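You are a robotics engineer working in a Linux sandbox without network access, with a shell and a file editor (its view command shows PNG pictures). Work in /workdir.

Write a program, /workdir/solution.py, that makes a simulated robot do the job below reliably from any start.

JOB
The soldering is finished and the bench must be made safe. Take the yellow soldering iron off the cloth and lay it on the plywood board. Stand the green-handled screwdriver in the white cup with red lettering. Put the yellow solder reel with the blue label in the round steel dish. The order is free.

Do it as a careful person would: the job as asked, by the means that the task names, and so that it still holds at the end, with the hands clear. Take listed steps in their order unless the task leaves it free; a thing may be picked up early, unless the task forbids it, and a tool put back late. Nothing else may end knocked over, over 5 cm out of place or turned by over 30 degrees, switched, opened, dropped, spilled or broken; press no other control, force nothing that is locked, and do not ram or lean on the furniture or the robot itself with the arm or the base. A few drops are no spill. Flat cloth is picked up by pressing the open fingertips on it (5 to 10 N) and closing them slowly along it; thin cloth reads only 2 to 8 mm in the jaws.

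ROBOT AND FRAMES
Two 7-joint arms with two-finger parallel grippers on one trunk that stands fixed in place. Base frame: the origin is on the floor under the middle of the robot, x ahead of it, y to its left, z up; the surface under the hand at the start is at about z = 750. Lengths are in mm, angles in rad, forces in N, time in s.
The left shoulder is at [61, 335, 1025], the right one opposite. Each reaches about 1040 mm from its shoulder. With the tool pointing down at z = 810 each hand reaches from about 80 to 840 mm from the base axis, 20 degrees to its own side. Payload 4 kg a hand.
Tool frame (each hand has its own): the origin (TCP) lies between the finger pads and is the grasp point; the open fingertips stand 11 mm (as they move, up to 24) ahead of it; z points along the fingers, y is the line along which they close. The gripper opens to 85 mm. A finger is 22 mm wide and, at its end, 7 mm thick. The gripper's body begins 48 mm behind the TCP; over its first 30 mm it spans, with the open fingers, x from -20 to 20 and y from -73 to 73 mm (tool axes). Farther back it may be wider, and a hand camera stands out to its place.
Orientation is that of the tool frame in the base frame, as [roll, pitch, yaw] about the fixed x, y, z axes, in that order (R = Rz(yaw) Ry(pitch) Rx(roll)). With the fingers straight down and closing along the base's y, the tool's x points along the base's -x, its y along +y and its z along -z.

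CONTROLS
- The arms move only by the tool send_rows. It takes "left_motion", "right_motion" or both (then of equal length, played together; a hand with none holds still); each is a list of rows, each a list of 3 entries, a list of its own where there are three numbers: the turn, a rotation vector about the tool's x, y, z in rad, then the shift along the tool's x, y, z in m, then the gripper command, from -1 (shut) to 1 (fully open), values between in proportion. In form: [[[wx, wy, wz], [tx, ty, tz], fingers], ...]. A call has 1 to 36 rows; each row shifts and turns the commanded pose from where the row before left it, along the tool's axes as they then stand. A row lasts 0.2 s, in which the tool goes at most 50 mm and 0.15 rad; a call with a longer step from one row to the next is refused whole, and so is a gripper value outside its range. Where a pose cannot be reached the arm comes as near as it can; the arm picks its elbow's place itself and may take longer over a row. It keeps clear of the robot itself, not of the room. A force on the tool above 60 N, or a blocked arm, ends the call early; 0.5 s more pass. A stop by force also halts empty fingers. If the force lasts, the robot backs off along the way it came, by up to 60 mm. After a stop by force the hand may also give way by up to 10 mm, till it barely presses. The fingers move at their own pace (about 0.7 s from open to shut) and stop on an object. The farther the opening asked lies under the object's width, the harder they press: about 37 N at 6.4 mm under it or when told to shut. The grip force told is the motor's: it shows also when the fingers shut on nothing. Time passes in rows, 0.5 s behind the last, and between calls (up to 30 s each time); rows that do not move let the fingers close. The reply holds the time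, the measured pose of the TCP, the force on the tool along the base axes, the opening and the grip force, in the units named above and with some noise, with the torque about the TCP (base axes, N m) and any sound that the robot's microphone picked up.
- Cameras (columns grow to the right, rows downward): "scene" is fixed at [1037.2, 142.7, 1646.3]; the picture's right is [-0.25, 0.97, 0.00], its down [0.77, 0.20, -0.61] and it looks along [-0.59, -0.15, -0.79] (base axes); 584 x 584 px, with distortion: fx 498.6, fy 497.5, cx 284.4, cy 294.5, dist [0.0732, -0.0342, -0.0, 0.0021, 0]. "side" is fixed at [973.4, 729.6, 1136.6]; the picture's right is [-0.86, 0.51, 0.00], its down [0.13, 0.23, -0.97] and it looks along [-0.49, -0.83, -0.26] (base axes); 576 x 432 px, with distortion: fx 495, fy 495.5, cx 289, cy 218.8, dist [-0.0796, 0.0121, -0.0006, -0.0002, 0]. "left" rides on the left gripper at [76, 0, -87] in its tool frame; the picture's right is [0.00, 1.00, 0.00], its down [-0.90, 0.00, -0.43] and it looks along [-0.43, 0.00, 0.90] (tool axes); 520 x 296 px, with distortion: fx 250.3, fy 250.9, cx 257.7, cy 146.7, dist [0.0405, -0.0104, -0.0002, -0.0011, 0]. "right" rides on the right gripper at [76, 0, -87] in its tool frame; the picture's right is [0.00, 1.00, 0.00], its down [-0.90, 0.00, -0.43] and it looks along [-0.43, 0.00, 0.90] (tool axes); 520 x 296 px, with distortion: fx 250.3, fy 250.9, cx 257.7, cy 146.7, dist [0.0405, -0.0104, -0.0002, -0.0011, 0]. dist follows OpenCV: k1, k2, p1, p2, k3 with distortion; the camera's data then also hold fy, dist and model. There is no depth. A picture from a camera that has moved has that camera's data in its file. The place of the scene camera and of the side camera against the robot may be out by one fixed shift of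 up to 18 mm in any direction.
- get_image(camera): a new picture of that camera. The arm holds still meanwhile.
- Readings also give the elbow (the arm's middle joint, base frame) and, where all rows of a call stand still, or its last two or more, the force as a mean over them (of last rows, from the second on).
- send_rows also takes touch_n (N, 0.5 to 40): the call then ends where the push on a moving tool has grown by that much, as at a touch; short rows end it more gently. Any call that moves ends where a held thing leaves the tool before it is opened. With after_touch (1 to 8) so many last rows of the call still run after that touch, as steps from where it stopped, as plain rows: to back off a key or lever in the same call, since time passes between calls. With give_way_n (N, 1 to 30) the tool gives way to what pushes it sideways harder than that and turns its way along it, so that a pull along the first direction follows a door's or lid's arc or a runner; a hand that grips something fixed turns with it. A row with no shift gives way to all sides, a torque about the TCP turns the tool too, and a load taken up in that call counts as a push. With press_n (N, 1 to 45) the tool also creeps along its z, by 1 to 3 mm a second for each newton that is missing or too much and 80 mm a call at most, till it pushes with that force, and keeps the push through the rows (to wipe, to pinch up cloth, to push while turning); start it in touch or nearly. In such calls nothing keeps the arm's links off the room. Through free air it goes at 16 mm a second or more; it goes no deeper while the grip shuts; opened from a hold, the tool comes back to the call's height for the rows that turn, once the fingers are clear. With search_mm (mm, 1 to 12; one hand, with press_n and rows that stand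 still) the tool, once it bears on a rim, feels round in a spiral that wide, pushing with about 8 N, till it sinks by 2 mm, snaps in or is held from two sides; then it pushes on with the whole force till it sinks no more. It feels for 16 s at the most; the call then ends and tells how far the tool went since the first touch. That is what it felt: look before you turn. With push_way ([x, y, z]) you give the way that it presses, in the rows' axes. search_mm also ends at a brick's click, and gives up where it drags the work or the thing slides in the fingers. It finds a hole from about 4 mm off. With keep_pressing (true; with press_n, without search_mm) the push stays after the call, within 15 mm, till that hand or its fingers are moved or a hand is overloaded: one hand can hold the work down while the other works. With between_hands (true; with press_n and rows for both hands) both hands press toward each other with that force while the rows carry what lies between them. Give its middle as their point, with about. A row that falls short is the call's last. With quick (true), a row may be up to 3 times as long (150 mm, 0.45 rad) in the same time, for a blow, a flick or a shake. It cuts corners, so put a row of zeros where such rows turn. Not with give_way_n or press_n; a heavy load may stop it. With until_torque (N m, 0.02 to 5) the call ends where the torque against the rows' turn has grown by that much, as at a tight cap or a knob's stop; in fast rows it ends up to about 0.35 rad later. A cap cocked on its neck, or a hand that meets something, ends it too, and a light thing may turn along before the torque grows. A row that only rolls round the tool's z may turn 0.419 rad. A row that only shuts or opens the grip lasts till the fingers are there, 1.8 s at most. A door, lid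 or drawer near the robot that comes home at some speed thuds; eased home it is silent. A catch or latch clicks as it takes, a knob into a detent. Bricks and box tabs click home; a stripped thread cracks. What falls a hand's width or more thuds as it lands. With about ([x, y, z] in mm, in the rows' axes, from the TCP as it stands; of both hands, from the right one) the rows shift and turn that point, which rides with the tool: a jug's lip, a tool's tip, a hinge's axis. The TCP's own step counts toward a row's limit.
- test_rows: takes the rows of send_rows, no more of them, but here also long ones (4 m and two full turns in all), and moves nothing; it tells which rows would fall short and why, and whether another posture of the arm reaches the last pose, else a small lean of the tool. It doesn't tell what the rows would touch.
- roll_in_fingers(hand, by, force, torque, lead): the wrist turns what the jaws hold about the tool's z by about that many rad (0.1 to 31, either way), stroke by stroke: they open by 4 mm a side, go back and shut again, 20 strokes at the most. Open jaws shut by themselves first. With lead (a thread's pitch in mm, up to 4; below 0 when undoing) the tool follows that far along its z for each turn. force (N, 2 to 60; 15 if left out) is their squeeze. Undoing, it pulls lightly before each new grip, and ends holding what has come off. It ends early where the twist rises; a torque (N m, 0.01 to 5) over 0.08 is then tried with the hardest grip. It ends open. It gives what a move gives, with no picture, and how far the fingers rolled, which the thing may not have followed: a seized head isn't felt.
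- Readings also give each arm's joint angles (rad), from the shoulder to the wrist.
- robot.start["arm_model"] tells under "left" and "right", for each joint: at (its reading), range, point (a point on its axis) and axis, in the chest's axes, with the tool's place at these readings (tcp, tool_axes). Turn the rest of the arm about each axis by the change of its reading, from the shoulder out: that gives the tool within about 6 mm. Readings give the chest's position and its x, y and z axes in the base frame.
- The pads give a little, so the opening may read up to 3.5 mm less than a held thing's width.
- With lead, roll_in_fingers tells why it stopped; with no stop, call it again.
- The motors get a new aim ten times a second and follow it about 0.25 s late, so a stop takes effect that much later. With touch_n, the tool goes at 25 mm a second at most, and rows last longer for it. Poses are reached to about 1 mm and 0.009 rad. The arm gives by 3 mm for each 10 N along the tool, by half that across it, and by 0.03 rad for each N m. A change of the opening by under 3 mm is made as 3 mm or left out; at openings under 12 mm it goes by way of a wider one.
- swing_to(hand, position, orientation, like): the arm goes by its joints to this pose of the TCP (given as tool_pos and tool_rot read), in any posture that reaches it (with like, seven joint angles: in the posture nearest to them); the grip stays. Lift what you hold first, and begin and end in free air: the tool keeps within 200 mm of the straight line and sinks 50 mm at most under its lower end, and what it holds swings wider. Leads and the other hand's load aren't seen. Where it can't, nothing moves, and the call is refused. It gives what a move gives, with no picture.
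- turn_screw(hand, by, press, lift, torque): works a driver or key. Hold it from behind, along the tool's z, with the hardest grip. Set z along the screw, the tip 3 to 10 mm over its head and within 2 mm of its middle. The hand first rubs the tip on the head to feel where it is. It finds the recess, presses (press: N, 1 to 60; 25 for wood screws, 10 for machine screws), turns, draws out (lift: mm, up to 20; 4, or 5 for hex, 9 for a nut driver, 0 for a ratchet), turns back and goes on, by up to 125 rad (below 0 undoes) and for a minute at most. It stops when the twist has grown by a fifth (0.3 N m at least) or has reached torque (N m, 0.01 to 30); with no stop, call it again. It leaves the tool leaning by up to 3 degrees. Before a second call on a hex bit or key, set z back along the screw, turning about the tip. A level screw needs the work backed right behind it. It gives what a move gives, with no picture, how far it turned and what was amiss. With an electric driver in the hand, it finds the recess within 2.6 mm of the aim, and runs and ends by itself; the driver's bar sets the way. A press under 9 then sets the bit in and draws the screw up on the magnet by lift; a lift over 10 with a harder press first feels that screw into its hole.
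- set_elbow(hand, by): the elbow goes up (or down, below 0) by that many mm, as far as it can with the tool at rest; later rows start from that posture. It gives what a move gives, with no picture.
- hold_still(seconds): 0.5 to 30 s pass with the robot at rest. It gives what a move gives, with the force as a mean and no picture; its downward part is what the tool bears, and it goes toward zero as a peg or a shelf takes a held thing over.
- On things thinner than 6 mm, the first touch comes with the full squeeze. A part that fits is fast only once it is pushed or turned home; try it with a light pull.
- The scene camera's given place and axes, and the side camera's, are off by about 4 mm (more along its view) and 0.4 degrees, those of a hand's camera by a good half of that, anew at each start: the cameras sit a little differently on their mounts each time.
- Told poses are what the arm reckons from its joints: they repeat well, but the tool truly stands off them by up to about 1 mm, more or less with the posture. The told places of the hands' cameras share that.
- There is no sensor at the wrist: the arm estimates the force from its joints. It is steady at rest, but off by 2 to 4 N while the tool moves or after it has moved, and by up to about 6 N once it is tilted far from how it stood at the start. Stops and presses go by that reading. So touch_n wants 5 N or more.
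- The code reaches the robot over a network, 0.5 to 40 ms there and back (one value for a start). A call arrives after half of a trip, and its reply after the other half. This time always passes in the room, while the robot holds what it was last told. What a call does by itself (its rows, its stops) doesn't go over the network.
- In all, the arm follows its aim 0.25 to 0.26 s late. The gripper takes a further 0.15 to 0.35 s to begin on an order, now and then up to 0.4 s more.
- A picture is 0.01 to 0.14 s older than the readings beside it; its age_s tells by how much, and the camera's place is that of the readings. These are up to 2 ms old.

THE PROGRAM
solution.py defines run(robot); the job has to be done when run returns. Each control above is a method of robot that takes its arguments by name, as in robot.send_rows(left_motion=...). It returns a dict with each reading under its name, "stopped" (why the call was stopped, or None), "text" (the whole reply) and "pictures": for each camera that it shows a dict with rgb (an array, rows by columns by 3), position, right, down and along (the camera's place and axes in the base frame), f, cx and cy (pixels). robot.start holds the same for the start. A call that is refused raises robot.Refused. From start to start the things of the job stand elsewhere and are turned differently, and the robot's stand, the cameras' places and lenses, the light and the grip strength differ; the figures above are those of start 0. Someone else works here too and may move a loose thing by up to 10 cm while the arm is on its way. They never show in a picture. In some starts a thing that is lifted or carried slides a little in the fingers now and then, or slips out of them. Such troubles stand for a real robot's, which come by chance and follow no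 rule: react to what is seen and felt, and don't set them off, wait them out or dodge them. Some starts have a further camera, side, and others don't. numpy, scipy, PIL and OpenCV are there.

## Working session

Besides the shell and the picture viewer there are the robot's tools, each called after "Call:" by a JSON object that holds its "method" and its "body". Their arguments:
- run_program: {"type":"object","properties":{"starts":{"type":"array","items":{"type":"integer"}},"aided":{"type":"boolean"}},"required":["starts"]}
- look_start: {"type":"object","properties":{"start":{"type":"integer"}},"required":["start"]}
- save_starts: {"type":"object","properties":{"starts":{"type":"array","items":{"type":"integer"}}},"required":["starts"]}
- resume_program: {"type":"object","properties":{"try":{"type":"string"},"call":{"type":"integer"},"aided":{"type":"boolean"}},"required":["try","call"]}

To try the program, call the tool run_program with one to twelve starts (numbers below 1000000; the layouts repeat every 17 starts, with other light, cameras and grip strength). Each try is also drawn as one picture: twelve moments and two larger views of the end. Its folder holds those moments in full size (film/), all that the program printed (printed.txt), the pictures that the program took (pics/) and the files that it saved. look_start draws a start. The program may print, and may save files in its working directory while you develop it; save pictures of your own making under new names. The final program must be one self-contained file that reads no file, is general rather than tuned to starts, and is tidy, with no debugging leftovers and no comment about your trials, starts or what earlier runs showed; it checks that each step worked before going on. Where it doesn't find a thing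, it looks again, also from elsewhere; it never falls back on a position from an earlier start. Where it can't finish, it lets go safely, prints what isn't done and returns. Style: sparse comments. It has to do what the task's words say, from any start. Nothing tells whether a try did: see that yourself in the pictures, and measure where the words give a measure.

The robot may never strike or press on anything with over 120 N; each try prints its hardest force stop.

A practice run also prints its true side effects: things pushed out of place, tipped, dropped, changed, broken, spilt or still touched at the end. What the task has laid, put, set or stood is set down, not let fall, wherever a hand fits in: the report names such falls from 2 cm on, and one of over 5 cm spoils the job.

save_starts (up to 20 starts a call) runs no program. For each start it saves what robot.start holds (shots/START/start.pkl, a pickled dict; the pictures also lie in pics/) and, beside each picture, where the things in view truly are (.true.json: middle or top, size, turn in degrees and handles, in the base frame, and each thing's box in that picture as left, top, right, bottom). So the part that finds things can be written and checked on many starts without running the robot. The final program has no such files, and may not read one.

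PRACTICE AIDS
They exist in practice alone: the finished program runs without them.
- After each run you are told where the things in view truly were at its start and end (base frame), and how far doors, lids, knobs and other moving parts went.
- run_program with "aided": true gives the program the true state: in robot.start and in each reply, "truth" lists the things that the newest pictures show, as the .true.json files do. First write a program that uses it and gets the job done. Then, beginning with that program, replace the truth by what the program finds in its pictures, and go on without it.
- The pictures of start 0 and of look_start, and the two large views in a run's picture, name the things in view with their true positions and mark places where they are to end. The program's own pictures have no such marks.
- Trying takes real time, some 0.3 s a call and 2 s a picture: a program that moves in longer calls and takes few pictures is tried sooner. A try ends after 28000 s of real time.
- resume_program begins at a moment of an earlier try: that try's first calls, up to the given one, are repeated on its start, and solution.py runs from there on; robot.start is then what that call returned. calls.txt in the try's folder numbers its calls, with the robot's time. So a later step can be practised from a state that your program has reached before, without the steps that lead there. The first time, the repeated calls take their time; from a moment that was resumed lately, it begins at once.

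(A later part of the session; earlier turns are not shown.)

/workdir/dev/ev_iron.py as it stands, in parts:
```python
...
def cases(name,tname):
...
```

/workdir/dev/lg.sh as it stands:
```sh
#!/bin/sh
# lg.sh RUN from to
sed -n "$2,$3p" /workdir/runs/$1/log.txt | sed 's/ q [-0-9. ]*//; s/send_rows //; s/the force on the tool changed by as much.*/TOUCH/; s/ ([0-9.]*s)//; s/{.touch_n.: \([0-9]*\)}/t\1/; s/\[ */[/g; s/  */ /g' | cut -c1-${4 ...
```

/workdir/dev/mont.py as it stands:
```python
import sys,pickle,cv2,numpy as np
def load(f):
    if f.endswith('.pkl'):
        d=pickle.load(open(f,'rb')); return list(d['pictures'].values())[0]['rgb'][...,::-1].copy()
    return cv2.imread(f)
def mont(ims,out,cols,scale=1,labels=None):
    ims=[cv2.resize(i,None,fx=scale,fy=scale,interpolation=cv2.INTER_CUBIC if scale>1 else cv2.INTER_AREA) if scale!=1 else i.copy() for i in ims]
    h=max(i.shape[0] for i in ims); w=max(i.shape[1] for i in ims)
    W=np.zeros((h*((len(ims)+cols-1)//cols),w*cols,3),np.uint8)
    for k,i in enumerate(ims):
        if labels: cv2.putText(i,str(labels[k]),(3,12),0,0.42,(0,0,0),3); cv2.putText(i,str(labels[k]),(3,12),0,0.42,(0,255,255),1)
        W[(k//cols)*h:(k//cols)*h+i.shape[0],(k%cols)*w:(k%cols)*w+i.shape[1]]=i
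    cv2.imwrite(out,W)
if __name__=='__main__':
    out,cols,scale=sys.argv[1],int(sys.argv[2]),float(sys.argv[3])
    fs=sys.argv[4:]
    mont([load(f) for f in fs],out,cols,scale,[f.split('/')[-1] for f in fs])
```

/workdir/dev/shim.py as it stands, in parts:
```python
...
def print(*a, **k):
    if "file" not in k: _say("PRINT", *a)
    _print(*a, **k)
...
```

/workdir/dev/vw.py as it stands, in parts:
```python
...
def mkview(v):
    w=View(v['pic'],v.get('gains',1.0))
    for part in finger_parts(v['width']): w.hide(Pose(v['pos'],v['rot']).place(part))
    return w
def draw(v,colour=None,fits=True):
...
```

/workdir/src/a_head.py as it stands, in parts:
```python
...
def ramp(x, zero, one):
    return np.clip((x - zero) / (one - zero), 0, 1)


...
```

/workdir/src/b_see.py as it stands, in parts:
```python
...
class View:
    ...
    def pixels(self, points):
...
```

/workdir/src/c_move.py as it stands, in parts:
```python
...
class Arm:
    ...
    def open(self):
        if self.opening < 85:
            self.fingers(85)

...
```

```bash
cd /workdir && cat src/d_job.py
```

```text
# ---------------------------------------------------------------- the bench

BULK = {"cup": (50, TABLE + 107), "reel": (28, TABLE + 28), "dish": (34, TABLE + 15)}
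BOARD_HALF, BOARD_HEIGHT = np.array([133.0, 54.0]), 18.0
SWEEP = patch((330, 560, 790), (-450, -150, 150, 450))

Held = namedtuple("Held", "name in_hand taken_at")


class Places(dict):
    def __missing__(self, name):
        raise Trouble(f"it is not known where the {name} is")


def least(options):
    """The (cost, choice) pair with the least cost."""
    return min(options, key=lambda option: option[0], default=(np.inf, None))


def choose(options):
    cost, choice = least(options)
    if not np.isfinite(cost):
        raise Trouble("no arm has a clear way to it")
    return choice


def placed_balls(pose, balls):
    balls = np.array(balls, float)
    return np.c_[pose.place(balls[:, :3]), balls[:, 3]]


class Bench:
    """Finds things, picks them up and sets them down, with one arm at a time."""

    def __init__(self, robot):
        self.robot = robot
        self.arms = [Arm(robot, "left"), Arm(robot, "right")]
        self.scene = Camera(robot, "scene")
        self.known = Places()
        self.overview = []
        self.misses = []
        self.held = None
        self.handled = False

    def obstacles(self, *ignored):
        return [(*found.pos[:2], *BULK[name]) for name, found in self.known.items()
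                if name in BULK and name not in ignored]

    def level(self, name, point):
        """The height at which a thing shows if it lies at a point."""
        board = self.known.get("board")
        if board and name != "board" and (np.abs(board.frame.inverse().place(point)[:2]) < BOARD_HALF).all():
            return SHAPES[name].z + BOARD_HEIGHT
        return SHAPES[name].z

    def use(self, arm):
        if arm is not self.arm:
            self.arm.park()
        self.arm = arm

    def park(self):
        for arm in sorted(self.arms, key=lambda arm: arm is not self.arm):
            arm.park()
            arm.open()

    def survey(self):
        self.park()
        self.overview = [self.scene.view()] + [arm.view() for arm in self.arms]

    def look_at(self, point, distance, yaws=angles(12)):
        """A picture of a point from a pose that is easy to take, with the camera toward one of the yaws."""
        options = []
        for arm in self.arms:
            inward = np.cross(UP, unit((arm.shoulder - point) * [1, 1, 0]))
            for yaw, lean in patch(yaws, (0.0, 0.25, 0.5, 0.75)):
                rot = turn(inward, lean) @ down(yaw)
                pose = Pose(point - rot @ (CAMERA + distance * SIGHT), rot)
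                if pose.pos[2] > OVER_ALL + 20:
                    options.append((arm.effort(pose, self.obstacles(), 85) + 3 * lean + 0.3 * (arm is not self.arm)
                                    + 0.1 * pose.angle_to(arm.pose), (arm, pose)))
        arm, pose = choose(options)
        self.use(arm)
        arm.open()
        arm.travel(pose, self.obstacles())
        return arm.view()

    def inspect(self, name, guess):
        """Goes to look closely, with a long thing lying across the picture; gives it (or None) and the picture."""
        is_long = name in ("board", "iron")
        for _ in range(3):
            across = guess.yaw + np.pi / 2 + patch((0, np.pi), (-0.3, 0, 0.3)).sum(1)
            view = self.look_at(guess.pos, 350 if name == "board" else 260, across if is_long else angles(12))
            z = self.level(name, guess.pos)
            found = recognise(view, name, guess.pos, z=z, leniency=0.2)
            if found is None:
                break
            askew = is_long and abs(np.sin(found.yaw - guess.yaw)) > 0.7
            if apart(found.pos, guess.pos) < 60 and z == self.level(name, found.pos) and not askew:
                return (found if found.score > SHAPES[name].sure else None), view
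            guess = found
        return None, view

    def guesses(self, name):
        """Places worth a close look: where it last was, what the overview suggests, then all over the bench."""
        if name in self.known:
            yield self.known.pop(name)
        else:
            yield from likely(name, self.overview)[:2]
        self.survey()
        yield from likely(name, self.overview)[:4]
        for spot in SWEEP:
            yield from likely(name, [self.look_at(np.r_[spot, TABLE], 380)], 0.4)[:1]

    def locate(self, name):
        for guess in self.guesses(name):
            try:
                found, _ = self.inspect(name, guess)
            except Trouble:
                continue
            if found:
                self.known[name] = found
                return found
        raise Trouble(f"the {name} was not found")

    def sight(self, view, name, leniency=0.1):
        """Finds a thing again in a picture; tells how far it has got from where it was last seen."""
        before = self.known[name]
        found = (recognise(view, name, before.pos, 120, before.pos[2], leniency)
                 or recognise(view, name, before.pos, 10, before.pos[2], leniency + 0.15))
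        if found is None:
            raise Trouble(f"the {name} is no longer in sight")
        self.known[name] = found
        return apart(found.pos, before.pos) + 40 * abs(wrap(found.yaw - before.yaw))

    def confirm(self, name, tolerance):
        if self.sight(self.arm.view(), name) > tolerance:
            raise Trouble(f"the {name} has moved")
        return self.known[name]

    def confirm_between_fingers(self, name):
        found, (colour, places, enough) = self.known[name], SHAPES[name].marks[0]
        if self.arm.view().share(colour, found.pos[:2] + places @ found.frame.rot[:2, :2].T, found.pos[2]) < enough / 2:
            raise Trouble(f"the {name} is not between the fingers")

    def grasp_effort(self, arm, frame, grasp, opening, snug=0):
        """The arm's effort on the way to a grasp; a pose that has failed before costs more."""
        pose = frame @ grasp
        others = [(x, y, radius - snug, top) for x, y, radius, top in self.obstacles() if apart((x, y), frame.pos) > 12]
        return (max(arm.effort(pose.back(back), others, opening) for back in (0, 50, 110))
                + 1.5 * sum(apart(pose.pos, miss.pos) < 12 and pose.angle_to(miss) < 0.4 for miss in self.misses))

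    def approach(self, arm, name, grasp, opening):
        """Brings the open hand to just short of a grasp, following the thing by sight; gives the grasp's pose."""
        self.use(arm)
        self.misses.append(self.known[name].frame @ grasp)
        arm.travel(self.misses[-1].back(110), self.obstacles())
        arm.fingers(opening)
        arm.creep((self.confirm(name, 25).frame @ grasp).back(45))
        pose = self.confirm(name, 12).frame @ grasp
        arm.creep(pose.back(32))
        return pose

    def shut(self, name, widths, balls):
        """Closes the fingers on a thing, given as balls in its own frame; gives the hand's pose in that frame."""
        arm = self.arm
        arm.fingers(0)
        if not widths[0] < arm.width < widths[1]:
            raise Trouble(f"the fingers do not hold just the {name}")
        self.misses.pop()
        arm.empty_under = widths[0] / 2
        in_hand = arm.pose.inverse() @ self.known.pop(name).frame
        self.hold(Held(name, in_hand.moved(-Y * in_hand.pos[1]), arm.pose), balls)
        return self.held.in_hand.inverse()

    def hold(self, held, balls):
        self.held, self.handled = held, True
        self.arm.load = placed_balls(held.in_hand, balls)

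    def lower(self, pose, above, below, settle=False):
        """Sets the load down; it has to bear within the given distances from the pose."""
        arm = self.arm
        for _ in range(2):
            if not arm.feel(pose.moved(-UP * below), above + below):
                raise Trouble("nothing took the load")
            if settle and arm.pose.pos[2] > pose.pos[2] + 8:
                arm.press(9)
            if arm.pose.pos[2] < pose.pos[2] + above:
                return
        raise Trouble("the load came down on something")

    def note_parting(self):
        if self.held:
            name, frame = self.held.name, self.arm.pose @ self.held.in_hand
            yaw = np.arctan2(frame.rot[1, 0], frame.rot[0, 0]) if isinstance(SHAPES[name], Oblong) else 0.0
            self.known[name] = Found(np.r_[frame.pos[:2], self.level(name, frame.pos)], yaw, 0.0, 0.0)
        self.held = self.arm.load = None

    def release(self, slack):
        arm = self.arm
        self.note_parting()
        if slack:
            arm.fingers(min(arm.width + slack, 85))
        arm.follow(between(arm.pose, arm.pose.back(30), 8.0) + between(arm.pose.back(30), arm.pose.back(100), 20.0))

    def back_off(self):
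        """After trouble: puts a load back where it came from and gets the hand clear."""
        arm = self.arm
        if arm.load is not None:
            try:
                arm.travel(self.held.taken_at.moved(UP * 80), self.obstacles(), TABLE + 25)
                arm.feel(self.held.taken_at.moved(-UP * 10), 30)
            except (Trouble, self.robot.Refused):
                if arm.load is not None:
                    arm.feel(arm.pose.moved(UP * (TABLE - arm.pose.pos[2])), 15)
        self.note_parting()
        if arm.pose.pos[2] < OVER_ALL or arm.opening == 0:
            self.release(10 if arm.opening == 0 else 0)


# ---------------------------------------------------------------- the iron

IRON_MIDDLE = np.array([39.0, 18.0, 0.0])
IRON_BALLS = [(x, 0, 0, 12) for x in range(-60, 151, 30)]


def iron_grasps():
    """Across the middle of the handle, leaning about its axis as far as reach demands."""
    for lean, yaw in patch(np.radians(np.arange(-40, 41, 2)), (0, np.pi)):
        grasp = Pose(-3 * X, turn(X, lean) @ down(yaw)).back(tips_ahead(22) - 7)
        yield 5 * abs(lean) + (1.0 if yaw == 0 else 0.0), grasp


def on_board(bench, iron_yaw):
    """The iron's frame when it lies along the middle of the board, turned as little as may be."""
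    board = bench.known["board"]
    spin = turn(UP, iron_yaw + wrap(2 * (board.yaw - iron_yaw)) / 2)
    return Pose(np.r_[board.pos[:2], bench.level("iron", board.pos)] - spin @ IRON_MIDDLE, spin)


def lay_iron(bench):
    bench.locate("board")
    iron = bench.locate("iron")
    goal = on_board(bench, iron.yaw)
    arm, grasp = choose((cost + bench.grasp_effort(arm, iron.frame, grasp, 42)
                         + 0.3 * arm.effort((goal @ grasp).moved(UP * 60), bench.obstacles(), 42), (arm, grasp))
                        for arm in bench.arms for cost, grasp in iron_grasps())
    pose = bench.approach(arm, "iron", grasp, 42)
    if not arm.feel(pose.back(-16), 34):
        raise Trouble("the fingers did not come down beside the handle")
    bench.confirm_between_fingers("iron")
    # Narrower fingers reach deeper when the hand leans, so it presses again before it shuts.
    arm.press(10)
    arm.fingers(27)
    arm.press(10)
    grasp = bench.shut("iron", (17, 27), IRON_BALLS)
    arm.follow(between(arm.pose, arm.pose.back(12).moved(UP * 12), 5.0))
    # It comes over the board sideways, high enough for an end that droops, and only then moves along it.
    over, along = (goal @ grasp).moved(UP * 42), goal.rot[:, 0]
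    arm.glide(arm.pose.back((over.pos[2] - arm.pose.pos[2]) / -arm.pose.rot[2, 2]), 10.0)
    for stop in over.moved(along * np.clip(along @ (arm.pose.pos - over.pos), -90, 90)), over:
        arm.travel(stop, bench.obstacles(), TABLE + 35)
    bench.lower(goal @ grasp, 14, 22, settle=True)
    bench.release(10)


def iron_is_on_board(bench):
    board, view = bench.inspect("board", bench.known["board"])
    iron = board and recognise(view, "iron", board.pos, z=bench.level("iron", board.pos), leniency=0.1)
    if not iron:
        return False
    bench.known.update(board=board, iron=iron)
    ends = (board.frame.inverse() @ iron.frame).place([-54 * X, 153 * X])
    return bool((np.abs(ends[:, :2]) < BOARD_HALF - [0, 12]).all())


# ---------------------------------------------------------------- the reel

DISH_FLOOR = 5.0
REEL_BALLS = [(0, 0, -13, 15), (0, 0, 0, 26)]


def reel_grasp(lean):
    """From above, with the fingertips high enough on the reel to clear the rim of the dish."""
    return Pose(UP * (11 * abs(lean) - 14), turn(Y, lean) @ down(0)).back(tips_ahead(51))


def spun(grasp):
    return [Pose(np.zeros(3), turn(UP, yaw)) @ grasp for yaw in angles(24)]


def short_of(dish, pose, height, slant):
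    """Above a pose and to its side, so that the camera sees the dish past the held reel, along a slant."""
    raised, ray = pose.moved(UP * height), pose.rot @ [-slant, 0, 1]
    eye = raised.place(CAMERA)
    return raised.moved(dish.pos - eye - ray * (dish.pos[2] - eye[2]) / ray[2])


def in_dish(bench):
    return Pose(np.r_[bench.known["dish"].pos[:2], SHAPES["reel"].z + DISH_FLOOR], np.eye(3))


def reel_set_down(bench, arm, grasp, coming_from):
    """The easiest pose in which to set the reel into the dish, with its cost."""
    dish, others = bench.known["dish"], bench.obstacles("dish", "reel")
    return least((max(arm.effort(pose, others, 66), arm.effort(short_of(dish, pose, 35, 0.11), others, 52))
                  + 0.15 * pose.angle_to(coming_from), pose) for pose in (in_dish(bench) @ way for way in spun(grasp)))


def reel_pick(bench, arm, lean):
    """The easiest grasp with this lean from which the arm also gets to the dish, with its cost."""
    cost, grasp = least((bench.grasp_effort(arm, bench.known["reel"].frame, grasp, 76) + 0.1 * grasp.angle_to(arm.pose),
                         grasp) for grasp in spun(reel_grasp(lean)))
    cost += reel_set_down(bench, arm, grasp, grasp)[0] + 3 * abs(lean) + 2 * max(lean, 0) + 0.3 * (arm is not bench.arm)
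    return cost, (arm, grasp)


def put_reel(bench):
    if "dish" not in bench.known:
        bench.locate("dish")
    bench.locate("reel")
    arm, grasp = choose(reel_pick(bench, arm, lean) for arm in bench.arms for lean in np.arange(-3, 4) * 0.17)
    arm.creep(bench.approach(arm, "reel", grasp, 76))
    bench.confirm("reel", 8)
    grasp = bench.shut("reel", (42, 56), REEL_BALLS)
    arm.glide(arm.pose.moved(UP * 35), 8.0)
    for _ in range(4):
        pose = choose([reel_set_down(bench, arm, grasp, arm.pose)])
        arm.travel(short_of(bench.known["dish"], pose, 35, 0.11), bench.obstacles(), TABLE + 25)
        view = arm.view()
        guess = bench.known.pop("dish")
        dish = recognise(view, "dish", guess.pos, leniency=0.15)
        if dish is None:
            raise Trouble("the dish is no longer in sight")
        bench.known["dish"] = dish
        if apart(dish.pos, guess.pos) > 20:
            continue
        arm.glide(short_of(dish, pose, 28, 0.2))
        # Dish and reel are measured in one picture, so that the camera's own error drops out.
        view, top = arm.view(), (arm.pose @ bench.held.in_hand).pos
        again = recognise(view, "dish", dish.pos, 30, leniency=0.15)
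        reel = recognise(view, "reel", top, 25, top[2], leniency=0.25)
        if again and reel and apart(again.pos, dish.pos) < 5:
            pose = Pose(np.r_[(arm.pose.pos + again.pos - reel.pos)[:2], pose.pos[2]], pose.rot)
            arm.glide(pose.moved(UP * 20), 10.0)
            bench.lower(pose, 6, 10)
            bench.release(12)
            return
    raise Trouble("the reel could not be lined up with the dish")


def reel_is_in_dish(bench):
    """The reel covers the place where the dish was last seen, and no empty dish stands near."""
    dish = bench.known.get("dish")
    if dish is None or apart(dish.pos, bench.known["reel"].pos) > 60:
        return False
    reel, view = bench.inspect("reel", dish)
    empty = recognise(view, "dish", dish.pos)
    if empty:
        bench.known["dish"] = empty
    return bool(reel) and not empty and apart(reel.pos, dish.pos) < 7


# ---------------------------------------------------------------- the screwdriver

PINCH, BLADE = -13.0 * X, 79.0 * X
COLLAR_EDGES = [(25, 6.0, -1), (35, 4.5, 1), (41, 2.8, -1)]
SCREWDRIVER_BALLS = [(x, 0, 0, 8) for x in (-25, 0, 25, 50, 75)]
CUP_FLOOR = TABLE + 3
CUP_STOPS = [(130, 85), (117, 38), (60, 0)]
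STAND_LEAN = np.radians(7)


def handle_grasp(along, tilt, roll=0.0, yaw=0.0):
    """With the fingertips on the bench, the hand tilted along the handle and rolled about it."""
    rot = turn(UP, yaw) @ turn(Y, -tilt) @ down(0)
    grasp = Pose(along * X + (11 * abs(np.sin(tilt)) - 7) * UP, rot).back(tips_ahead(15) + 22 * abs(roll))
    return Pose(np.zeros(3), turn(X, roll)) @ grasp


# Near the cap, with the fingers pointing toward the blade, so that they can follow it into the cup.
TILTED = handle_grasp(-7.5, np.radians(30))


def moving_grasps():
    """Ways to take the screwdriver just to move it; slanted ones and those on the blade get at it beside the cup."""
    for along, tilt, roll, yaw in product((-18, 0, 14, 66), (-0.3, 0, 0.3, 0.55, 0.8), (-0.2, 0, 0.2), (0, np.pi)):
        if along < 40 or roll == 0:
            yield 0.04 * abs(along) + 2 * abs(tilt) + 4 * abs(roll), handle_grasp(along, tilt, roll, yaw)


def standing(cup, yaw):
    """The screwdriver's frame when it stands in the cup, leaning away from yaw with its cap close to the wall."""
    rot = turn(UP, yaw) @ turn(Y, np.pi / 2 - STAND_LEAN)
    return Pose(np.r_[cup.pos[:2], CUP_FLOOR] - 17.5 * heading(yaw) - rot @ BLADE, rot)


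def before_cup(pose, height, distance):
    """A stop on the way to a pose in the cup, from which the camera sees the rim."""
    return pose.moved(UP * height - distance * unit(pose.rot[:, 2] * [1, 1, 0]))


def screwdriver_in_hand(view, hand, as_taken):
    """Where the held screwdriver is now: it can droop about the pads and slide along its axis."""
    def drooped(angle):
        return as_taken @ Pose(PINCH, turn(Y, angle)) @ Pose(-PINCH, np.eye(3))

    probes = np.array([(x + step, 0, radius, sign * np.sign(step)) for x, radius, sign in COLLAR_EDGES
                       for step in np.arange(-2.5, 3)])
    shifts = np.array(list(product(np.arange(-10, 20, 0.5), range(-4, 5), [0])))
    fits = []
    for droop in np.radians(np.arange(-16, 50)):
        green = view.colour_at("green", (hand @ drooped(droop)).place(probes[:, :3] + shifts[:, None]))
        misfit = 1 - 2 * seen_mean(green * probes[:, 3]) + 0.002 * np.abs(shifts).sum(1)
        fits.append((misfit.min(), (droop, shifts[misfit.argmin(), 0])))
    misfit, (droop, slide) = least(fits)
    if misfit > 0.45:
        raise Trouble("the screwdriver has turned too far in the fingers")
    # The first few degrees lie within the error of the camera's mount.
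    return drooped(droop - droop.clip(-0.07, 0.07)) @ Pose(slide * X, np.eye(3))


def way_into_cup(bench, arm, grasp):
    """The easiest side from which to stand the screwdriver in the cup, with its cost."""
    options = []
    for yaw in angles(24):
        pose = standing(bench.known["cup"], yaw) @ grasp
        stops = [pose] + [before_cup(pose, *stop) for stop in CUP_STOPS]
        options.append((max(arm.effort(stop, bench.obstacles("cup"), 24) for stop in stops), yaw))
    return least(options)


def take_screwdriver(bench, arm, grasp, opening, widths):
    pose = bench.approach(arm, "screwdriver", grasp, opening)
    if not arm.feel(pose.back(-10), 22) or (pose.inverse() @ arm.pose).pos[2] < -9:
        raise Trouble("the fingers did not come down beside the handle")
    bench.confirm_between_fingers("screwdriver")
    off_cup = unit((bench.known["screwdriver"].pos - bench.known["cup"].pos) * [1, 1, 0])
    grasp = bench.shut("screwdriver", widths, SCREWDRIVER_BALLS)
    arm.glide(arm.pose.moved(35 * UP + 8 * off_cup), 8.0)
    return grasp


def better_place(bench, awkwardness):
    """The arm and grasp with which to move the screwdriver, and a frame close by where it is less awkward."""
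    lying, places = bench.known["screwdriver"], []
    for shift in [np.zeros(3)] + [far * heading(yaw) for far, yaw in product((60, 120, 180), angles(8))]:
        for yaw in angles(18):
            frame = lying._replace(pos=lying.pos + shift, yaw=yaw).frame
            on_strip = abs(frame.pos[0] - 365) <= max(75, abs(lying.pos[0] - 365))
            if on_strip and gap(placed_balls(frame, SCREWDRIVER_BALLS), bench.obstacles() + [POST]) > 25:
                places.append((min(awkwardness(frame), 6) + 0.1 * frame.angle_to(lying.frame)
                               + 0.006 * np.linalg.norm(shift), frame))
    picks = sorted(((cost + extra + bench.grasp_effort(arm, lying.frame, grasp, 26, snug), arm, grasp)
                    for arm in bench.arms for cost, grasp in moving_grasps() for snug, extra in ((7, 0), (17, 5))),
                   key=lambda pick: pick[0])
    return choose((pick + place + bench.grasp_effort(arm, frame, grasp, 26), (arm, grasp, frame))
                  for pick, arm, grasp in picks[:6] for place, frame in places)


def move_screwdriver(bench, awkwardness):
    arm, grasp, frame = better_place(bench, awkwardness)
    by_blade = grasp.pos[0] > 42
    pose = frame @ take_screwdriver(bench, arm, grasp, 26, (-1, 6) if by_blade else (9, 18))
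    arm.travel(pose.moved(UP * 30), bench.obstacles(), TABLE + 25)
    bench.misses.append(pose)
    bench.lower(pose, 12, 10)
    bench.misses.pop()
    bench.release(14)


def tilted_pick(bench):
    """A function that gives the better arm, with its cost, to take the screwdriver from a frame to the cup."""
    costs = {arm: way_into_cup(bench, arm, TILTED)[0] for arm in bench.arms}
    return lambda frame: least((bench.grasp_effort(arm, frame, TILTED, 36) + cost - min(costs.values()), arm)
                               for arm, cost in costs.items() if np.isfinite(cost))


def stand_screwdriver(bench):
    for may_move in (True, False):
        bench.locate("cup")
        pick = tilted_pick(bench)
        cost, arm = pick(bench.locate("screwdriver").frame)
        if cost < 1.2 or not may_move:
            break
        move_screwdriver(bench, lambda frame: pick(frame)[0])
    arm = choose([(cost, arm)])
    as_taken = take_screwdriver(bench, arm, TILTED, 36, (11, 16)).inverse()

    def in_cup():
        return standing(bench.known["cup"], yaw) @ bench.held.in_hand.inverse()

    def come_over(pose):
        arm.travel(pose, bench.obstacles(), BULK["cup"][1] + 5)

    def still_lined_up():
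        view, before = arm.view(), in_cup()
        bench.hold(bench.held._replace(in_hand=screwdriver_in_hand(view, arm.pose, as_taken)), SCREWDRIVER_BALLS)
        return bench.sight(view, "cup", 0.2) < 18 and before.angle_to(in_cup()) < 0.2

    for _ in range(5):
        yaw = choose([way_into_cup(bench, arm, bench.held.in_hand.inverse())])
        for move, stop in zip((come_over, arm.glide, arm.creep), CUP_STOPS):
            move(before_cup(in_cup(), *stop))
            if not still_lined_up():
                break
        else:
            arm.creep(in_cup().moved(UP * 30))
            bench.lower(in_cup(), 14, 12)
            bench.release(7)
            return
    raise Trouble("the screwdriver could not be lined up with the cup")


def screwdriver_is_in_cup(bench):
    """Green shows inside the rim, from where the hand is or from one of three sides."""
    point = bench.known["cup"].pos
    if apart(point, bench.known["screwdriver"].pos) > 150:
        return False
    opening = np.concatenate([radius * circle(3 * radius) for radius in range(2, 44, 2)])
    for yaw in (None, *angles(3)):
        view = bench.arm.view() if yaw is None else bench.look_at(point, 260, yaw + np.array([-0.5, 0.0, 0.5]))
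        cup = recognise(view, "cup", point, leniency=0.2)
        if cup and view.share("green", cup.pos[:2] + opening, cup.pos[2]) > 0.012:
            return True
    return False


# ---------------------------------------------------------------- the job

STEPS = [
    ("lay the soldering iron on the plywood board", lay_iron, iron_is_on_board),
    ("put the solder reel in the steel dish", put_reel, reel_is_in_dish),
    ("stand the screwdriver in the cup", stand_screwdriver, screwdriver_is_in_cup),
]


def attempt(bench, action, *args):
    """The action's result; None after trouble, with the hand empty and clear again."""
    try:
        return action(bench, *args)
    except (Trouble, bench.robot.Refused) as trouble:
        print(f"{action.__name__}: {trouble}")
        if action is not Bench.back_off:
            attempt(bench, Bench.back_off)
        return None


def run(robot):
    bench = Bench(robot)
    attempt(bench, Bench.survey)
    attempt(bench, Bench.locate, "cup")
    left_undone = []
    for words, do, is_done in STEPS:
        for _ in range(10):
            bench.handled = False
            attempt(bench, do)
            if bench.handled and attempt(bench, is_done):
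                break
        else:
            left_undone.append(words)
    attempt(bench, Bench.park)
    print("Not done: " + "; ".join(left_undone) if left_undone else "All three things are in their places.")
```

```bash
cd /workdir && cat dev/vw.py dev/ev_iron.py dev/ev_iron2.py dev/ev_scene.py dev/shim.py dev/lib.py; ls runs | wc -l; ls runs | tail -30
```

```text
import sys; sys.path.insert(0,'/workdir/dev')
from lib import *
from mont import mont
def views(run): 
    return pickle.load(open(f'/workdir/runs/{run}/views.pkl','rb'))
def mkview(v):
    w=View(v['pic'],v.get('gains',1.0))
    for part in finger_parts(v['width']): w.hide(Pose(v['pos'],v['rot']).place(part))
    return w
def draw(v,colour=None,fits=True):
    w=mkview(v); im=v['pic']['rgb'][...,::-1].copy()
    if colour: im=cv2.cvtColor((w.maps[colour]*255).astype(np.uint8),cv2.COLOR_GRAY2BGR)
    cs,_=cv2.findContours(1-w.seen,cv2.RETR_LIST,cv2.CHAIN_APPROX_NONE); cv2.drawContours(im,cs,-1,(255,0,255),1)
    if fits:
      for name,near,within,z,out in v['asks']:
        for pos,yaw,sc,gr in out[:1]:
            pts,_=SHAPES[name].outline(w,pos[None,:2],yaw,pos[2])
            for p in w.pixels(np.c_[pts[0],np.full(len(pts[0]),pos[2])]): cv2.circle(im,tuple(int(round(a)) for a in p),1,(255,255,0),-1)
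    return im
if __name__=='__main__':
    run=sys.argv[1]; ns=[int(a) for a in sys.argv[2:]]
    V=[v for v in views(run) if not ns or v['n'] in ns]
    mont([draw(v) for v in V],'viz/v.png',3,1,[v['n'] for v in V])
import sys; sys.path.insert(0,'/workdir/dev')
from vw import *
import lib, os
def cases(name,tname):
    out=[]
    for f in sorted(glob.glob('/workdir/runs/*/views.pkl')):
        run=f.split('/')[-2]
        if int(run[:3])<11: continue
        for v in views(run):
            tr=[t for t in v['truth'] or [] if t['name']==tname]
            for a in v['asks']:
                if a[0]==name and a[1] is not None and tr and 'side' in v: out.append((run,v,a,tr[0]))
    return out
if __name__=='__main__':
    C=cases('iron','soldering iron'); print(len(C))
    pickle.dump(C,open('/tmp/iron_cases.pkl','wb'))
    tops=np.array([np.percentile(v['pic']['rgb'][...,1],[99,99.5,99.9]) for _,v,_,_ in C])
    print(np.percentile(tops,[0,5,25,50,100],axis=0))
import sys; sys.path.insert(0,'/workdir/dev')
from vw import *
C=pickle.load(open('/tmp/iron_cases.pkl','rb'))
def variant(w,kind):
    rgb=w.rgb; r, b = np.log(rgb[..., 0] / rgb[..., 1]), np.log(rgb[..., 2] / rgb[..., 1]); level=rgb.max(2)
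    warm = ramp(r, -0.25, -0.12) * ramp(level, 70, 110)
    if kind=='old': return w.maps['glossy yellow']
    k,lo,hi,c=kind
    top=np.percentile(rgb[...,1],99.7)
    glare=ramp(rgb[...,1]/top,lo,hi)
    return ramp(c*glare-b-1.5*r,0.18,0.45)*warm
def ev(kind,verbose=False):
    res=[]
    for run,v,a,t in C[::2]+[c for c in C[1::2] if c[0]=='025_start16']:
        w=mkview(v); w.maps['glossy yellow']=variant(w,kind)
        a_=np.radians(t['yaw']); u=heading(a_); n=np.cross(UP,u)
        c=np.array(t['centre'],float)-39*u-18*n
        if apart(c,a[1])>a[2]: continue
        f=search(w,'iron',a[1],a[2],a[3])
        if not f: res.append((run,v['n'],0,99,99,9,0)); continue
        f=f[0]; d=f.pos-c
        res.append((run,v['n'],f.score,d@u,d@n,abs(wrap(f.yaw-a_)),f.grow))
    R=np.array([r[2:] for r in res]); ok=(R[:,3]<0.3)&(np.abs(R[:,1])<12)
    print(kind,len(R),'bad',(~ok).sum(),'score pct',np.percentile(R[:,0],[2,10,50]),'<0.6:',(R[:,0]<0.6).sum(),'along',R[ok,1].mean().round(1),R[ok,1].std().round(1),'across',R[ok,2].mean().round(1),R[ok,2].std().round(1),'grow',np.percentile(R[:,4],[2,10,50,98]))
    if verbose:
        for r,o in zip(res,ok):
            if not o or r[2]<0.65: print('   ',r[0],r[1],np.array(r[2:]))
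if __name__=='__main__':
    for k in eval(sys.argv[1]): ev(k,len(sys.argv)>2)
import sys,time; sys.path.insert(0,'dev')
from cast import *
for k in sys.argv[1].split(','):
    good=[];bad=[]
    for n in ALL:
        K=knowns(n); R=FakeRobot(n); w=View(R.start['pictures']['scene'],Camera(R,'scene').gains)
        fs=search(w,k,count=3)
        i=[j for j,f in enumerate(fs) if apart(f.pos,K[k].pos)<45]
        if i and i[0]==0: good.append(round(fs[0].score,2))
        else: bad.append((n,i,[round(f.score,2) for f in fs]))
    print(k,'good',len(good),'min',sorted(good)[:4],'BAD',bad,flush=True)


# ---- development logging
import time as _time, pickle as _pickle, traceback as _tb
np.set_printoptions(precision=1, suppress=True, linewidth=220)
_log = open("log.txt", "w"); _state = {"clock": 0, "n": 0, "views": []}
def _say(*a): print(f"{_state['clock']:6.1f}", *a, file=_log, flush=True)
class _Robot:
    def __init__(s, r): s.r = r; s.start = r.start; s.Refused = r.Refused
    def __getattr__(s, name):
        def call(**kw):
            _state["n"] += 1
            rep = getattr(s.r, name)(**kw)
            _state["clock"] = rep.get("clock", _state["clock"])
            if name == "get_image":
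                _state["pic"] = (_state["n"], kw["camera"], rep["pictures"][kw["camera"]], rep.get("truth"))
                tr = {t["name"]: t for t in rep.get("truth") or []}
                now = {k: f"{k.split()[-1]}{[int(c) for c in tr[k]['centre']]}@{tr[k]['yaw']:.0f}t{tr[k]['tilt']}" for k in ('soldering iron','plywood work board','green screwdriver','white tool cup','solder reel','steel parts dish') if k in tr}
                ch = [v for k, v in now.items() if _state.get(k) != v]; _state.update(now)
                if ch: _say(f"#{_state['n']} TRUE", *ch)
            else:
                h = kw.get("hand") or ("left" if "left_motion" in kw else "right")
                _say(f"#{_state['n']}", name, h, len(kw.get(h + "_motion", [])), {k: v for k, v in kw.items() if k in ("touch_n", "press_n", "by")} or "", np.array(rep[h + "_tool_pos"]), "F", np.array(rep[h + "_ft_force"]), "w", rep[h + "_width"], "q", " ".join(f"{q:.2f}" for q in rep[h + "_joint angles"]), (rep["stopped"] or "")[:90])
            return rep
        return call
_view = Arm.view
def _v(self):
    v = _view(self); v.tag = _state["n"]
    _state["views"].append(dict(n=_state["n"], side=self.side, pic=_state["pic"][2], truth=_state["pic"][3], pos=self.pose.pos, rot=self.pose.rot, width=self.width, gains=self.camera.gains, asks=[]))
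    v.rec = _state["views"][-1]
    return v
Arm.view = _v
_search = search
def search(view, name, near=None, within=140.0, z=None, count=1):
    t = _time.process_time(); out = _search(view, name, near, within, z, count)
    if hasattr(view, "rec"): view.rec["asks"].append((name, None if near is None else np.array(near), within, z, [tuple(f) for f in out]))
    _say("   see", getattr(view, "tag", "fixed"), name, *[f"{f.pos[:2]}@{np.degrees(f.yaw):.0f} s{f.score:.2f} g{f.grow:.1f}" for f in out], f"({_time.process_time()-t:.1f}s)")
    return out
_sih = screwdriver_in_hand
def screwdriver_in_hand(view, hand, as_taken):
    out = _sih(view, hand, as_taken)
    tr = [t for t in _state["pic"][3] or [] if t["name"] == "green screwdriver"]
    _say("   inhand", view.tag, f"droop {np.degrees(as_taken.angle_to(out)):.0f}", out.place(23 * X), tr and hand.inverse().place(tr[0]["centre"]))
    return out
_attempt = attempt
def attempt(bench, action, *args):
    _say("==", action.__name__, *args); out = _attempt(bench, action, *args); _say("== ->", action.__name__, out if isinstance(out, bool) else ""); return out
_print = print
def print(*a, **k):
    if "file" not in k: _say("PRINT", *a)
    _print(*a, **k)
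_run = run
def run(robot):
    try: _run(_Robot(robot))
    except Exception: _say(_tb.format_exc()); raise
    finally:
        for v in _state["views"]: v["pic"] = dict(v["pic"])
        _pickle.dump(_state["views"], open("views.pkl", "wb"))
import sys,glob; sys.path.insert(0,'/workdir/dev')
from data import *
exec(''.join(open(f).read() for f in sorted(glob.glob('/workdir/src/*.py'))))
np.set_printoptions(precision=2,suppress=True,linewidth=200)
class FakeRobot:
    class Refused(Exception): pass
    def __init__(s,n): s.start=start(n)
def knowns(n):
    L=layout(n); out={}
    for k,nm in (('iron','iron'),('board','board'),('driver','screwdriver'),('cup','cup'),('dish','dish'),('reel','reel')):
        c,u=L[k]; yaw=np.arctan2(u[1],u[0]) if k in('iron','board','driver') else 0.
        if k=='driver': c=c-22.75*u
        out[nm]=Found(np.r_[c[:2],SHAPES[nm].z],yaw,1,0)
    return out
82
019_start46
019_start47
023_start51
023_start52
023_start53
023_start54
023_start55
023_start56
024_start56
025_start14
025_start16
025_start41
025_start46
025_start47
025_start56
026_start47
027_start56
028_start12
028_start16
028_start5
029_start57
029_start58
029_start59
029_start60
029_start61
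029_start62
029_start63
029_start64
029_start65
029_start66
```

```bash
cd /workdir && cat > dev/ev_reel.py <<'EOF'
import sys; sys.path.insert(0,'/workdir/dev')
from ev_iron import *
C=cases('reel','solder reel'); print(len(C))
pickle.dump(C,open('/tmp/reel_cases.pkl','wb'))
S=sorted(C,key=lambda c:(c[2][4][0][2] if c[2][4] else 0))
for run,v,a,t in S[:40]:
    print(run,v['n'],a[2],a[3] and round(a[3],1),a[4] and (a[4][0][0],round(a[4][0][2],2),round(a[4][0][3],1)),t['centre'],t['tilt'])
EOF
python3 dev/ev_reel.py; dev/lg.sh 029_start59 30 70 170 | head -90
```

```text
419
029_start59 304 25 808.3 (array([354.26,  53.23, 808.3 ]), 0.16, -1.9) [358.0, 68.0, 791.0] 1
029_start59 85 25 808.5 (array([352.64,  49.57, 808.5 ]), 0.17, -1.7) [358.0, 66.0, 790.0] 1
029_start59 93 25 809.6 (array([351.91,  49.57, 809.6 ]), 0.18, -1.7) [357.0, 66.0, 791.0] 1
029_start59 97 25 808.6 (array([352.04,  49.44, 808.6 ]), 0.18, -1.7) [357.0, 66.0, 790.0] 1
029_start59 89 25 809.1 (array([351.78,  49.5 , 809.1 ]), 0.18, -1.7) [357.0, 66.0, 791.0] 1
029_start59 60 25 808.4 (array([352.44,  50.06, 808.4 ]), 0.18, -1.3) [358.0, 65.0, 791.0] 1
029_start59 300 25 809.0 (array([353.33,  53.88, 809.  ]), 0.19, -1.5) [358.0, 68.0, 792.0] 1
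029_start59 337 25 808.7 (array([352.29,  57.04, 808.7 ]), 0.2, -0.8) [358.0, 69.0, 795.0] 0
029_start59 216 25 809.0 (array([351.59,  51.04, 809.  ]), 0.2, -1.1) [358.0, 66.0, 792.0] 1
029_start59 56 25 809.2 (array([352.81,  50.39, 809.2 ]), 0.2, -1.4) [359.0, 66.0, 792.0] 1
029_start59 253 25 808.5 (array([351.21,  52.23, 808.5 ]), 0.2, -0.4) [359.0, 65.0, 796.0] 1
029_start59 333 25 809.3 (array([352.55,  55.96, 809.3 ]), 0.2, -0.8) [359.0, 68.0, 796.0] 0
029_start59 245 25 808.3 (array([351.27,  51.58, 808.3 ]), 0.2, -0.3) [359.0, 65.0, 795.0] 0
029_start59 241 25 809.0 (array([350.54,  52.61, 809.  ]), 0.21, -0.2) [358.0, 66.0, 796.0] 0
029_start59 220 25 809.1 (array([351.76,  49.9 , 809.1 ]), 0.22, -1.1) [358.0, 65.0, 793.0] 0
029_start59 64 25 808.3 (array([352.63,  50.01, 808.3 ]), 0.22, -1.3) [359.0, 66.0, 791.0] 1
029_start59 249 25 808.8 (array([350.97,  51.24, 808.8 ]), 0.22, -0.2) [358.0, 64.0, 796.0] 0
029_start59 296 25 808.2 (array([352.02,  56.09, 808.2 ]), 0.22, -0.8) [358.0, 69.0, 795.0] 0
029_start59 292 25 808.8 (array([352.85,  55.28, 808.8 ]), 0.22, -0.9) [359.0, 68.0, 795.0] 0
029_start59 325 25 809.6 (array([352.59,  56.68, 809.6 ]), 0.22, -0.9) [359.0, 69.0, 797.0] 0
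029_start59 208 25 808.3 (array([351.34,  50.62, 808.3 ]), 0.22, -1.1) [357.0, 66.0, 792.0] 0
029_start59 150 25 809.3 (array([350.98,  52.74, 809.3 ]), 0.23, -0.2) [358.0, 66.0, 796.0] 0
029_start59 146 25 808.8 (array([351.72,  51.92, 808.8 ]), 0.23, -0.4) [359.0, 65.0, 796.0] 0
029_start59 187 25 808.8 (array([351.8 ,  51.15, 808.8 ]), 0.23, -0.2) [359.0, 64.0, 796.0] 0
029_start64 39 140.0 776.0 (array([758.03, -74.66, 776.  ]), 0.24, 0.0) [448.0, 517.0, 763.0] 0
029_start59 212 25 809.0 (array([352.07,  50.39, 809.01]), 0.24, -1.1) [358.0, 66.0, 793.0] 0
029_start59 52 25 808.6 (array([351.31,  52.15, 808.6 ]), 0.24, -0.4) [359.0, 66.0, 795.0] 0
029_start59 329 25 809.2 (array([353.59,  55.69, 809.2 ]), 0.24, -0.9) [359.0, 68.0, 796.0] 0
029_start59 179 25 808.8 (array([351.03,  51.66, 808.8 ]), 0.24, -0.2) [358.0, 65.0, 796.0] 0
029_start59 175 25 809.0 (array([350.96,  51.87, 809.  ]), 0.25, -0.4) [358.0, 65.0, 796.0] 0
029_start59 142 25 808.5 (array([351.06,  52.76, 808.5 ]), 0.25, -0.3) [358.0, 66.0, 796.0] 0
029_start59 154 25 808.2 (array([350.9 ,  52.84, 808.2 ]), 0.25, -0.2) [358.0, 66.0, 795.0] 0
029_start64 48 140.0 776.0 (array([752.39, -72.98, 776.  ]), 0.25, -0.2) [448.0, 517.0, 763.0] 0
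029_start59 183 25 808.3 (array([351.1 ,  51.84, 808.3 ]), 0.26, -0.2) [359.0, 65.0, 795.0] 0
029_start64 50 140.0 776.0 (array([749.67, -29.73, 776.  ]), 0.28, -0.5) [448.0, 517.0, 763.0] 0
029_start64 41 140.0 776.0 (array([725.  , -17.67, 776.  ]), 0.29, -3.5) [448.0, 517.0, 763.0] 0
029_start59 118 25 809.1 (array([354.09,  47.65, 809.1 ]), 0.35, -2.0) [359.0, 66.0, 788.0] 0
014_start15 168 120 776.0 (array([462.74, 113.02, 776.  ]), 0.52, -1.0) [463.0, 101.0, 763.0] 0
011_start1 53 25 808.3 (array([367.97, 238.  , 808.3 ]), 0.63, -0.2) [363.0, 224.0, 796.0] 0
025_start46 83 120 776.0 (array([435.13, 349.68, 776.  ]), 0.65, 0.3) [444.0, 356.0, 770.0] 16
 64.7 #18 left 3 t8 [807.4 79.7 808.8] F [-1.8 -1.2 0. ] w 42.5
 68.9 #19 left 27 t6 [817.1 79.3 784. ] F [-0.1 -1.2 1.3] w 42.5stopped in row 18 (left hand): TOUCH
 71.2 #21 left 8 {'press_n': 10} [817.5 79.1 783.7] F [-3.2 0. 9.7] w 42.9
 72.3 #22 left 1 [817.4 78.7 778.6] F [-2. -1.3 5.2] w 26.8
 74.5 #23 left 8 {'press_n': 10} [817.9 78.6 778.6] F [-4.5 -0.6 8.6] w 27.3
 75.6 #24 left 1 [817.7 77.9 777.8] F [-4.3 0.1 7.9] w 21.1
 77.2 #25 left 5 [815.6 78.7 795.2] F [-0.5 0. -2.4] w 21.1
 78.7 #26 left 5 [801. 78.4 836.9] F [-0.2 0.6 -1.9] w 21.1
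 81.3 #27 left 10 [658.2 77.3 837.4] F [0.7 0.2 -1.5] w 21.1
 83.4 #28 left 7 [657.6 -10.7 837.5] F [0.4 1. -2.1] w 21.1
 88.2 #29 left 32 t6 [658.3 -10.3 795.1] F [-0.7 0.2 0.2] w 21.1stopped in row 21 (left hand): TOUCH
 89.4 #30 left 1 [658. -10.4 794.9] F [-0.4 -0.3 -0.7] w 30.8
 91.5 #31 left 8 [627.8 -11.3 891.1] F [-0.4 1.6 -1.2] w 30.8
 91.5 == -> lay_iron 
 91.5 == iron_is_on_board
 93.1 #32 left 1 [627.7 -11.2 890.5] F [-0.6 1.6 -1.4] w 85.1
 96.9 #33 left 16 [639.2 33.3 1021. ] F [0. 0. -1.5] w 85.1
 96.9 #34 TRUE iron[642, 26, 778]@91t7
 96.9 see 34 board [645. 29.2]@90 s0.85 g-0.4
 96.9 see 34 iron [661.4 -14.3]@90 s0.93 g1.1
 96.9 == -> iron_is_on_board True
 96.9 == put_reel
 96.9 see fixed dish [366.2 6.4]@-0 s0.95 g-0.6 [724.7 46.6]@0 s0.54 g-1.0 [299.9 408.7]@0 s0.49 g-0.1
 96.9 see 4 dish [367.4 7.8]@-0 s0.85 g-0.0 [297.9 415.5]@0 s0.59 g0.5 [754.4 382.2]@-0 s0.40 g-4.0
 96.9 see 5 dish [540.6 -372. ]@0 s0.62 g0.5 [795.8 -160.6]@0 s0.47 g-0.7 [375.5 10.8]@-0 s0.39 g0.3
 105.1 #35 left 10 [345.2 19.1 931.1] F [1.6 -0.3 -0.6] w 85.1
 105.1 see 36 dish [375.1 12.6]@0 s0.96 g1.0
 105.1 see fixed reel [400.1 386.2]@0 s0.90 g-0.8 [743.5 -56.8]@0 s0.29 g-0.4 [853.8 -257.6]@0 s0.17 g-0.9
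 105.1 see 4 reel [403.1 392.2]@0 s0.54 g-2.6
 105.1 see 5 reel
 111.3 #37 left 12 [380.6 398.4 942.3] F [-0.5 -1.5 -0.8] w 85.1
 111.3 see 38 reel [406.8 390.4]@0 s0.88 g-0.8
 114.2 #39 left 4 [406.3 389.8 893.2] F [-0.1 -0.3 -1. ] w 85.1
 115.2 #40 left 1 [406.3 389.8 893.2] F [0.1 -0.4 -0.8] w 76.3
 115.2 see 41 reel [406.5 390. ]@0 s0.84 g-0.7
 118.8 #42 left 14 t8 [406.6 389.6 826.9] F [0.2 -0.6 -0.1] w 76.3
 118.8 see 43 reel [406.2 389.9]@0 s0.74 g-0.5
 120.1 #44 left 3 t8 [406. 390.2 815.1] F [-1.5 -0.7 0.9] w 76.3
 122.1 #45 left 7 t8 [406.3 389.9 782.8] F [-2.1 -0.1 0.3] w 76.3
 122.1 see 46 reel [406. 390.]@0 s0.77 g-0.1
 123.9 #47 left 1 [406.2 390.1 782.8] F [-2. -0.1 0.6] w 51.3
```

```bash
cd /workdir && cat > dev/t.py <<'EOF'
import sys; sys.path.insert(0,'/workdir/dev')
from vw import *
C=pickle.load(open('/tmp/reel_cases.pkl','rb'))
sel=[c for c in C if (c[0],c[1]['n']) in [('029_start59',304),('029_start59',52),('011_start1',53),('014_start15',168)]]
rest=[c for c in C if c[2][2]==25 and c[0]!='029_start59']
sel+=rest[::len(rest)//4][:4]
ims=[]
for run,v,a,t in sel:
    w=mkview(v)
    yel=w.maps['yellow']
    rgb=w.rgb; r, b = np.log(rgb[..., 0] / rgb[..., 1]), np.log(rgb[..., 2] / rgb[..., 1])
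    f=a[4][0]; p=w.pixels(f[0]).astype(int)
    x0=np.clip(p[0]-80,0,360); y0=np.clip(p[1]-70,0,156)
    crop=lambda im: cv2.resize(im[y0:y0+140,x0:x0+160],None,fx=1.5,fy=1.5,interpolation=cv2.INTER_NEAREST)
    g=lambda m: cv2.cvtColor((np.clip(m,0,1)*255).astype(np.uint8),cv2.COLOR_GRAY2BGR)
    ims.append(np.hstack([crop(draw(v)),crop(g(w.maps['blue'])),crop(g(yel)),crop(g(ramp(b,-0.6,0.3)))]))
cv2.imwrite('viz/v.png',np.vstack([np.hstack(ims[i:i+2]) for i in range(0,len(ims),2)]))
EOF
python3 dev/t.py
```

```text
(no output)
```

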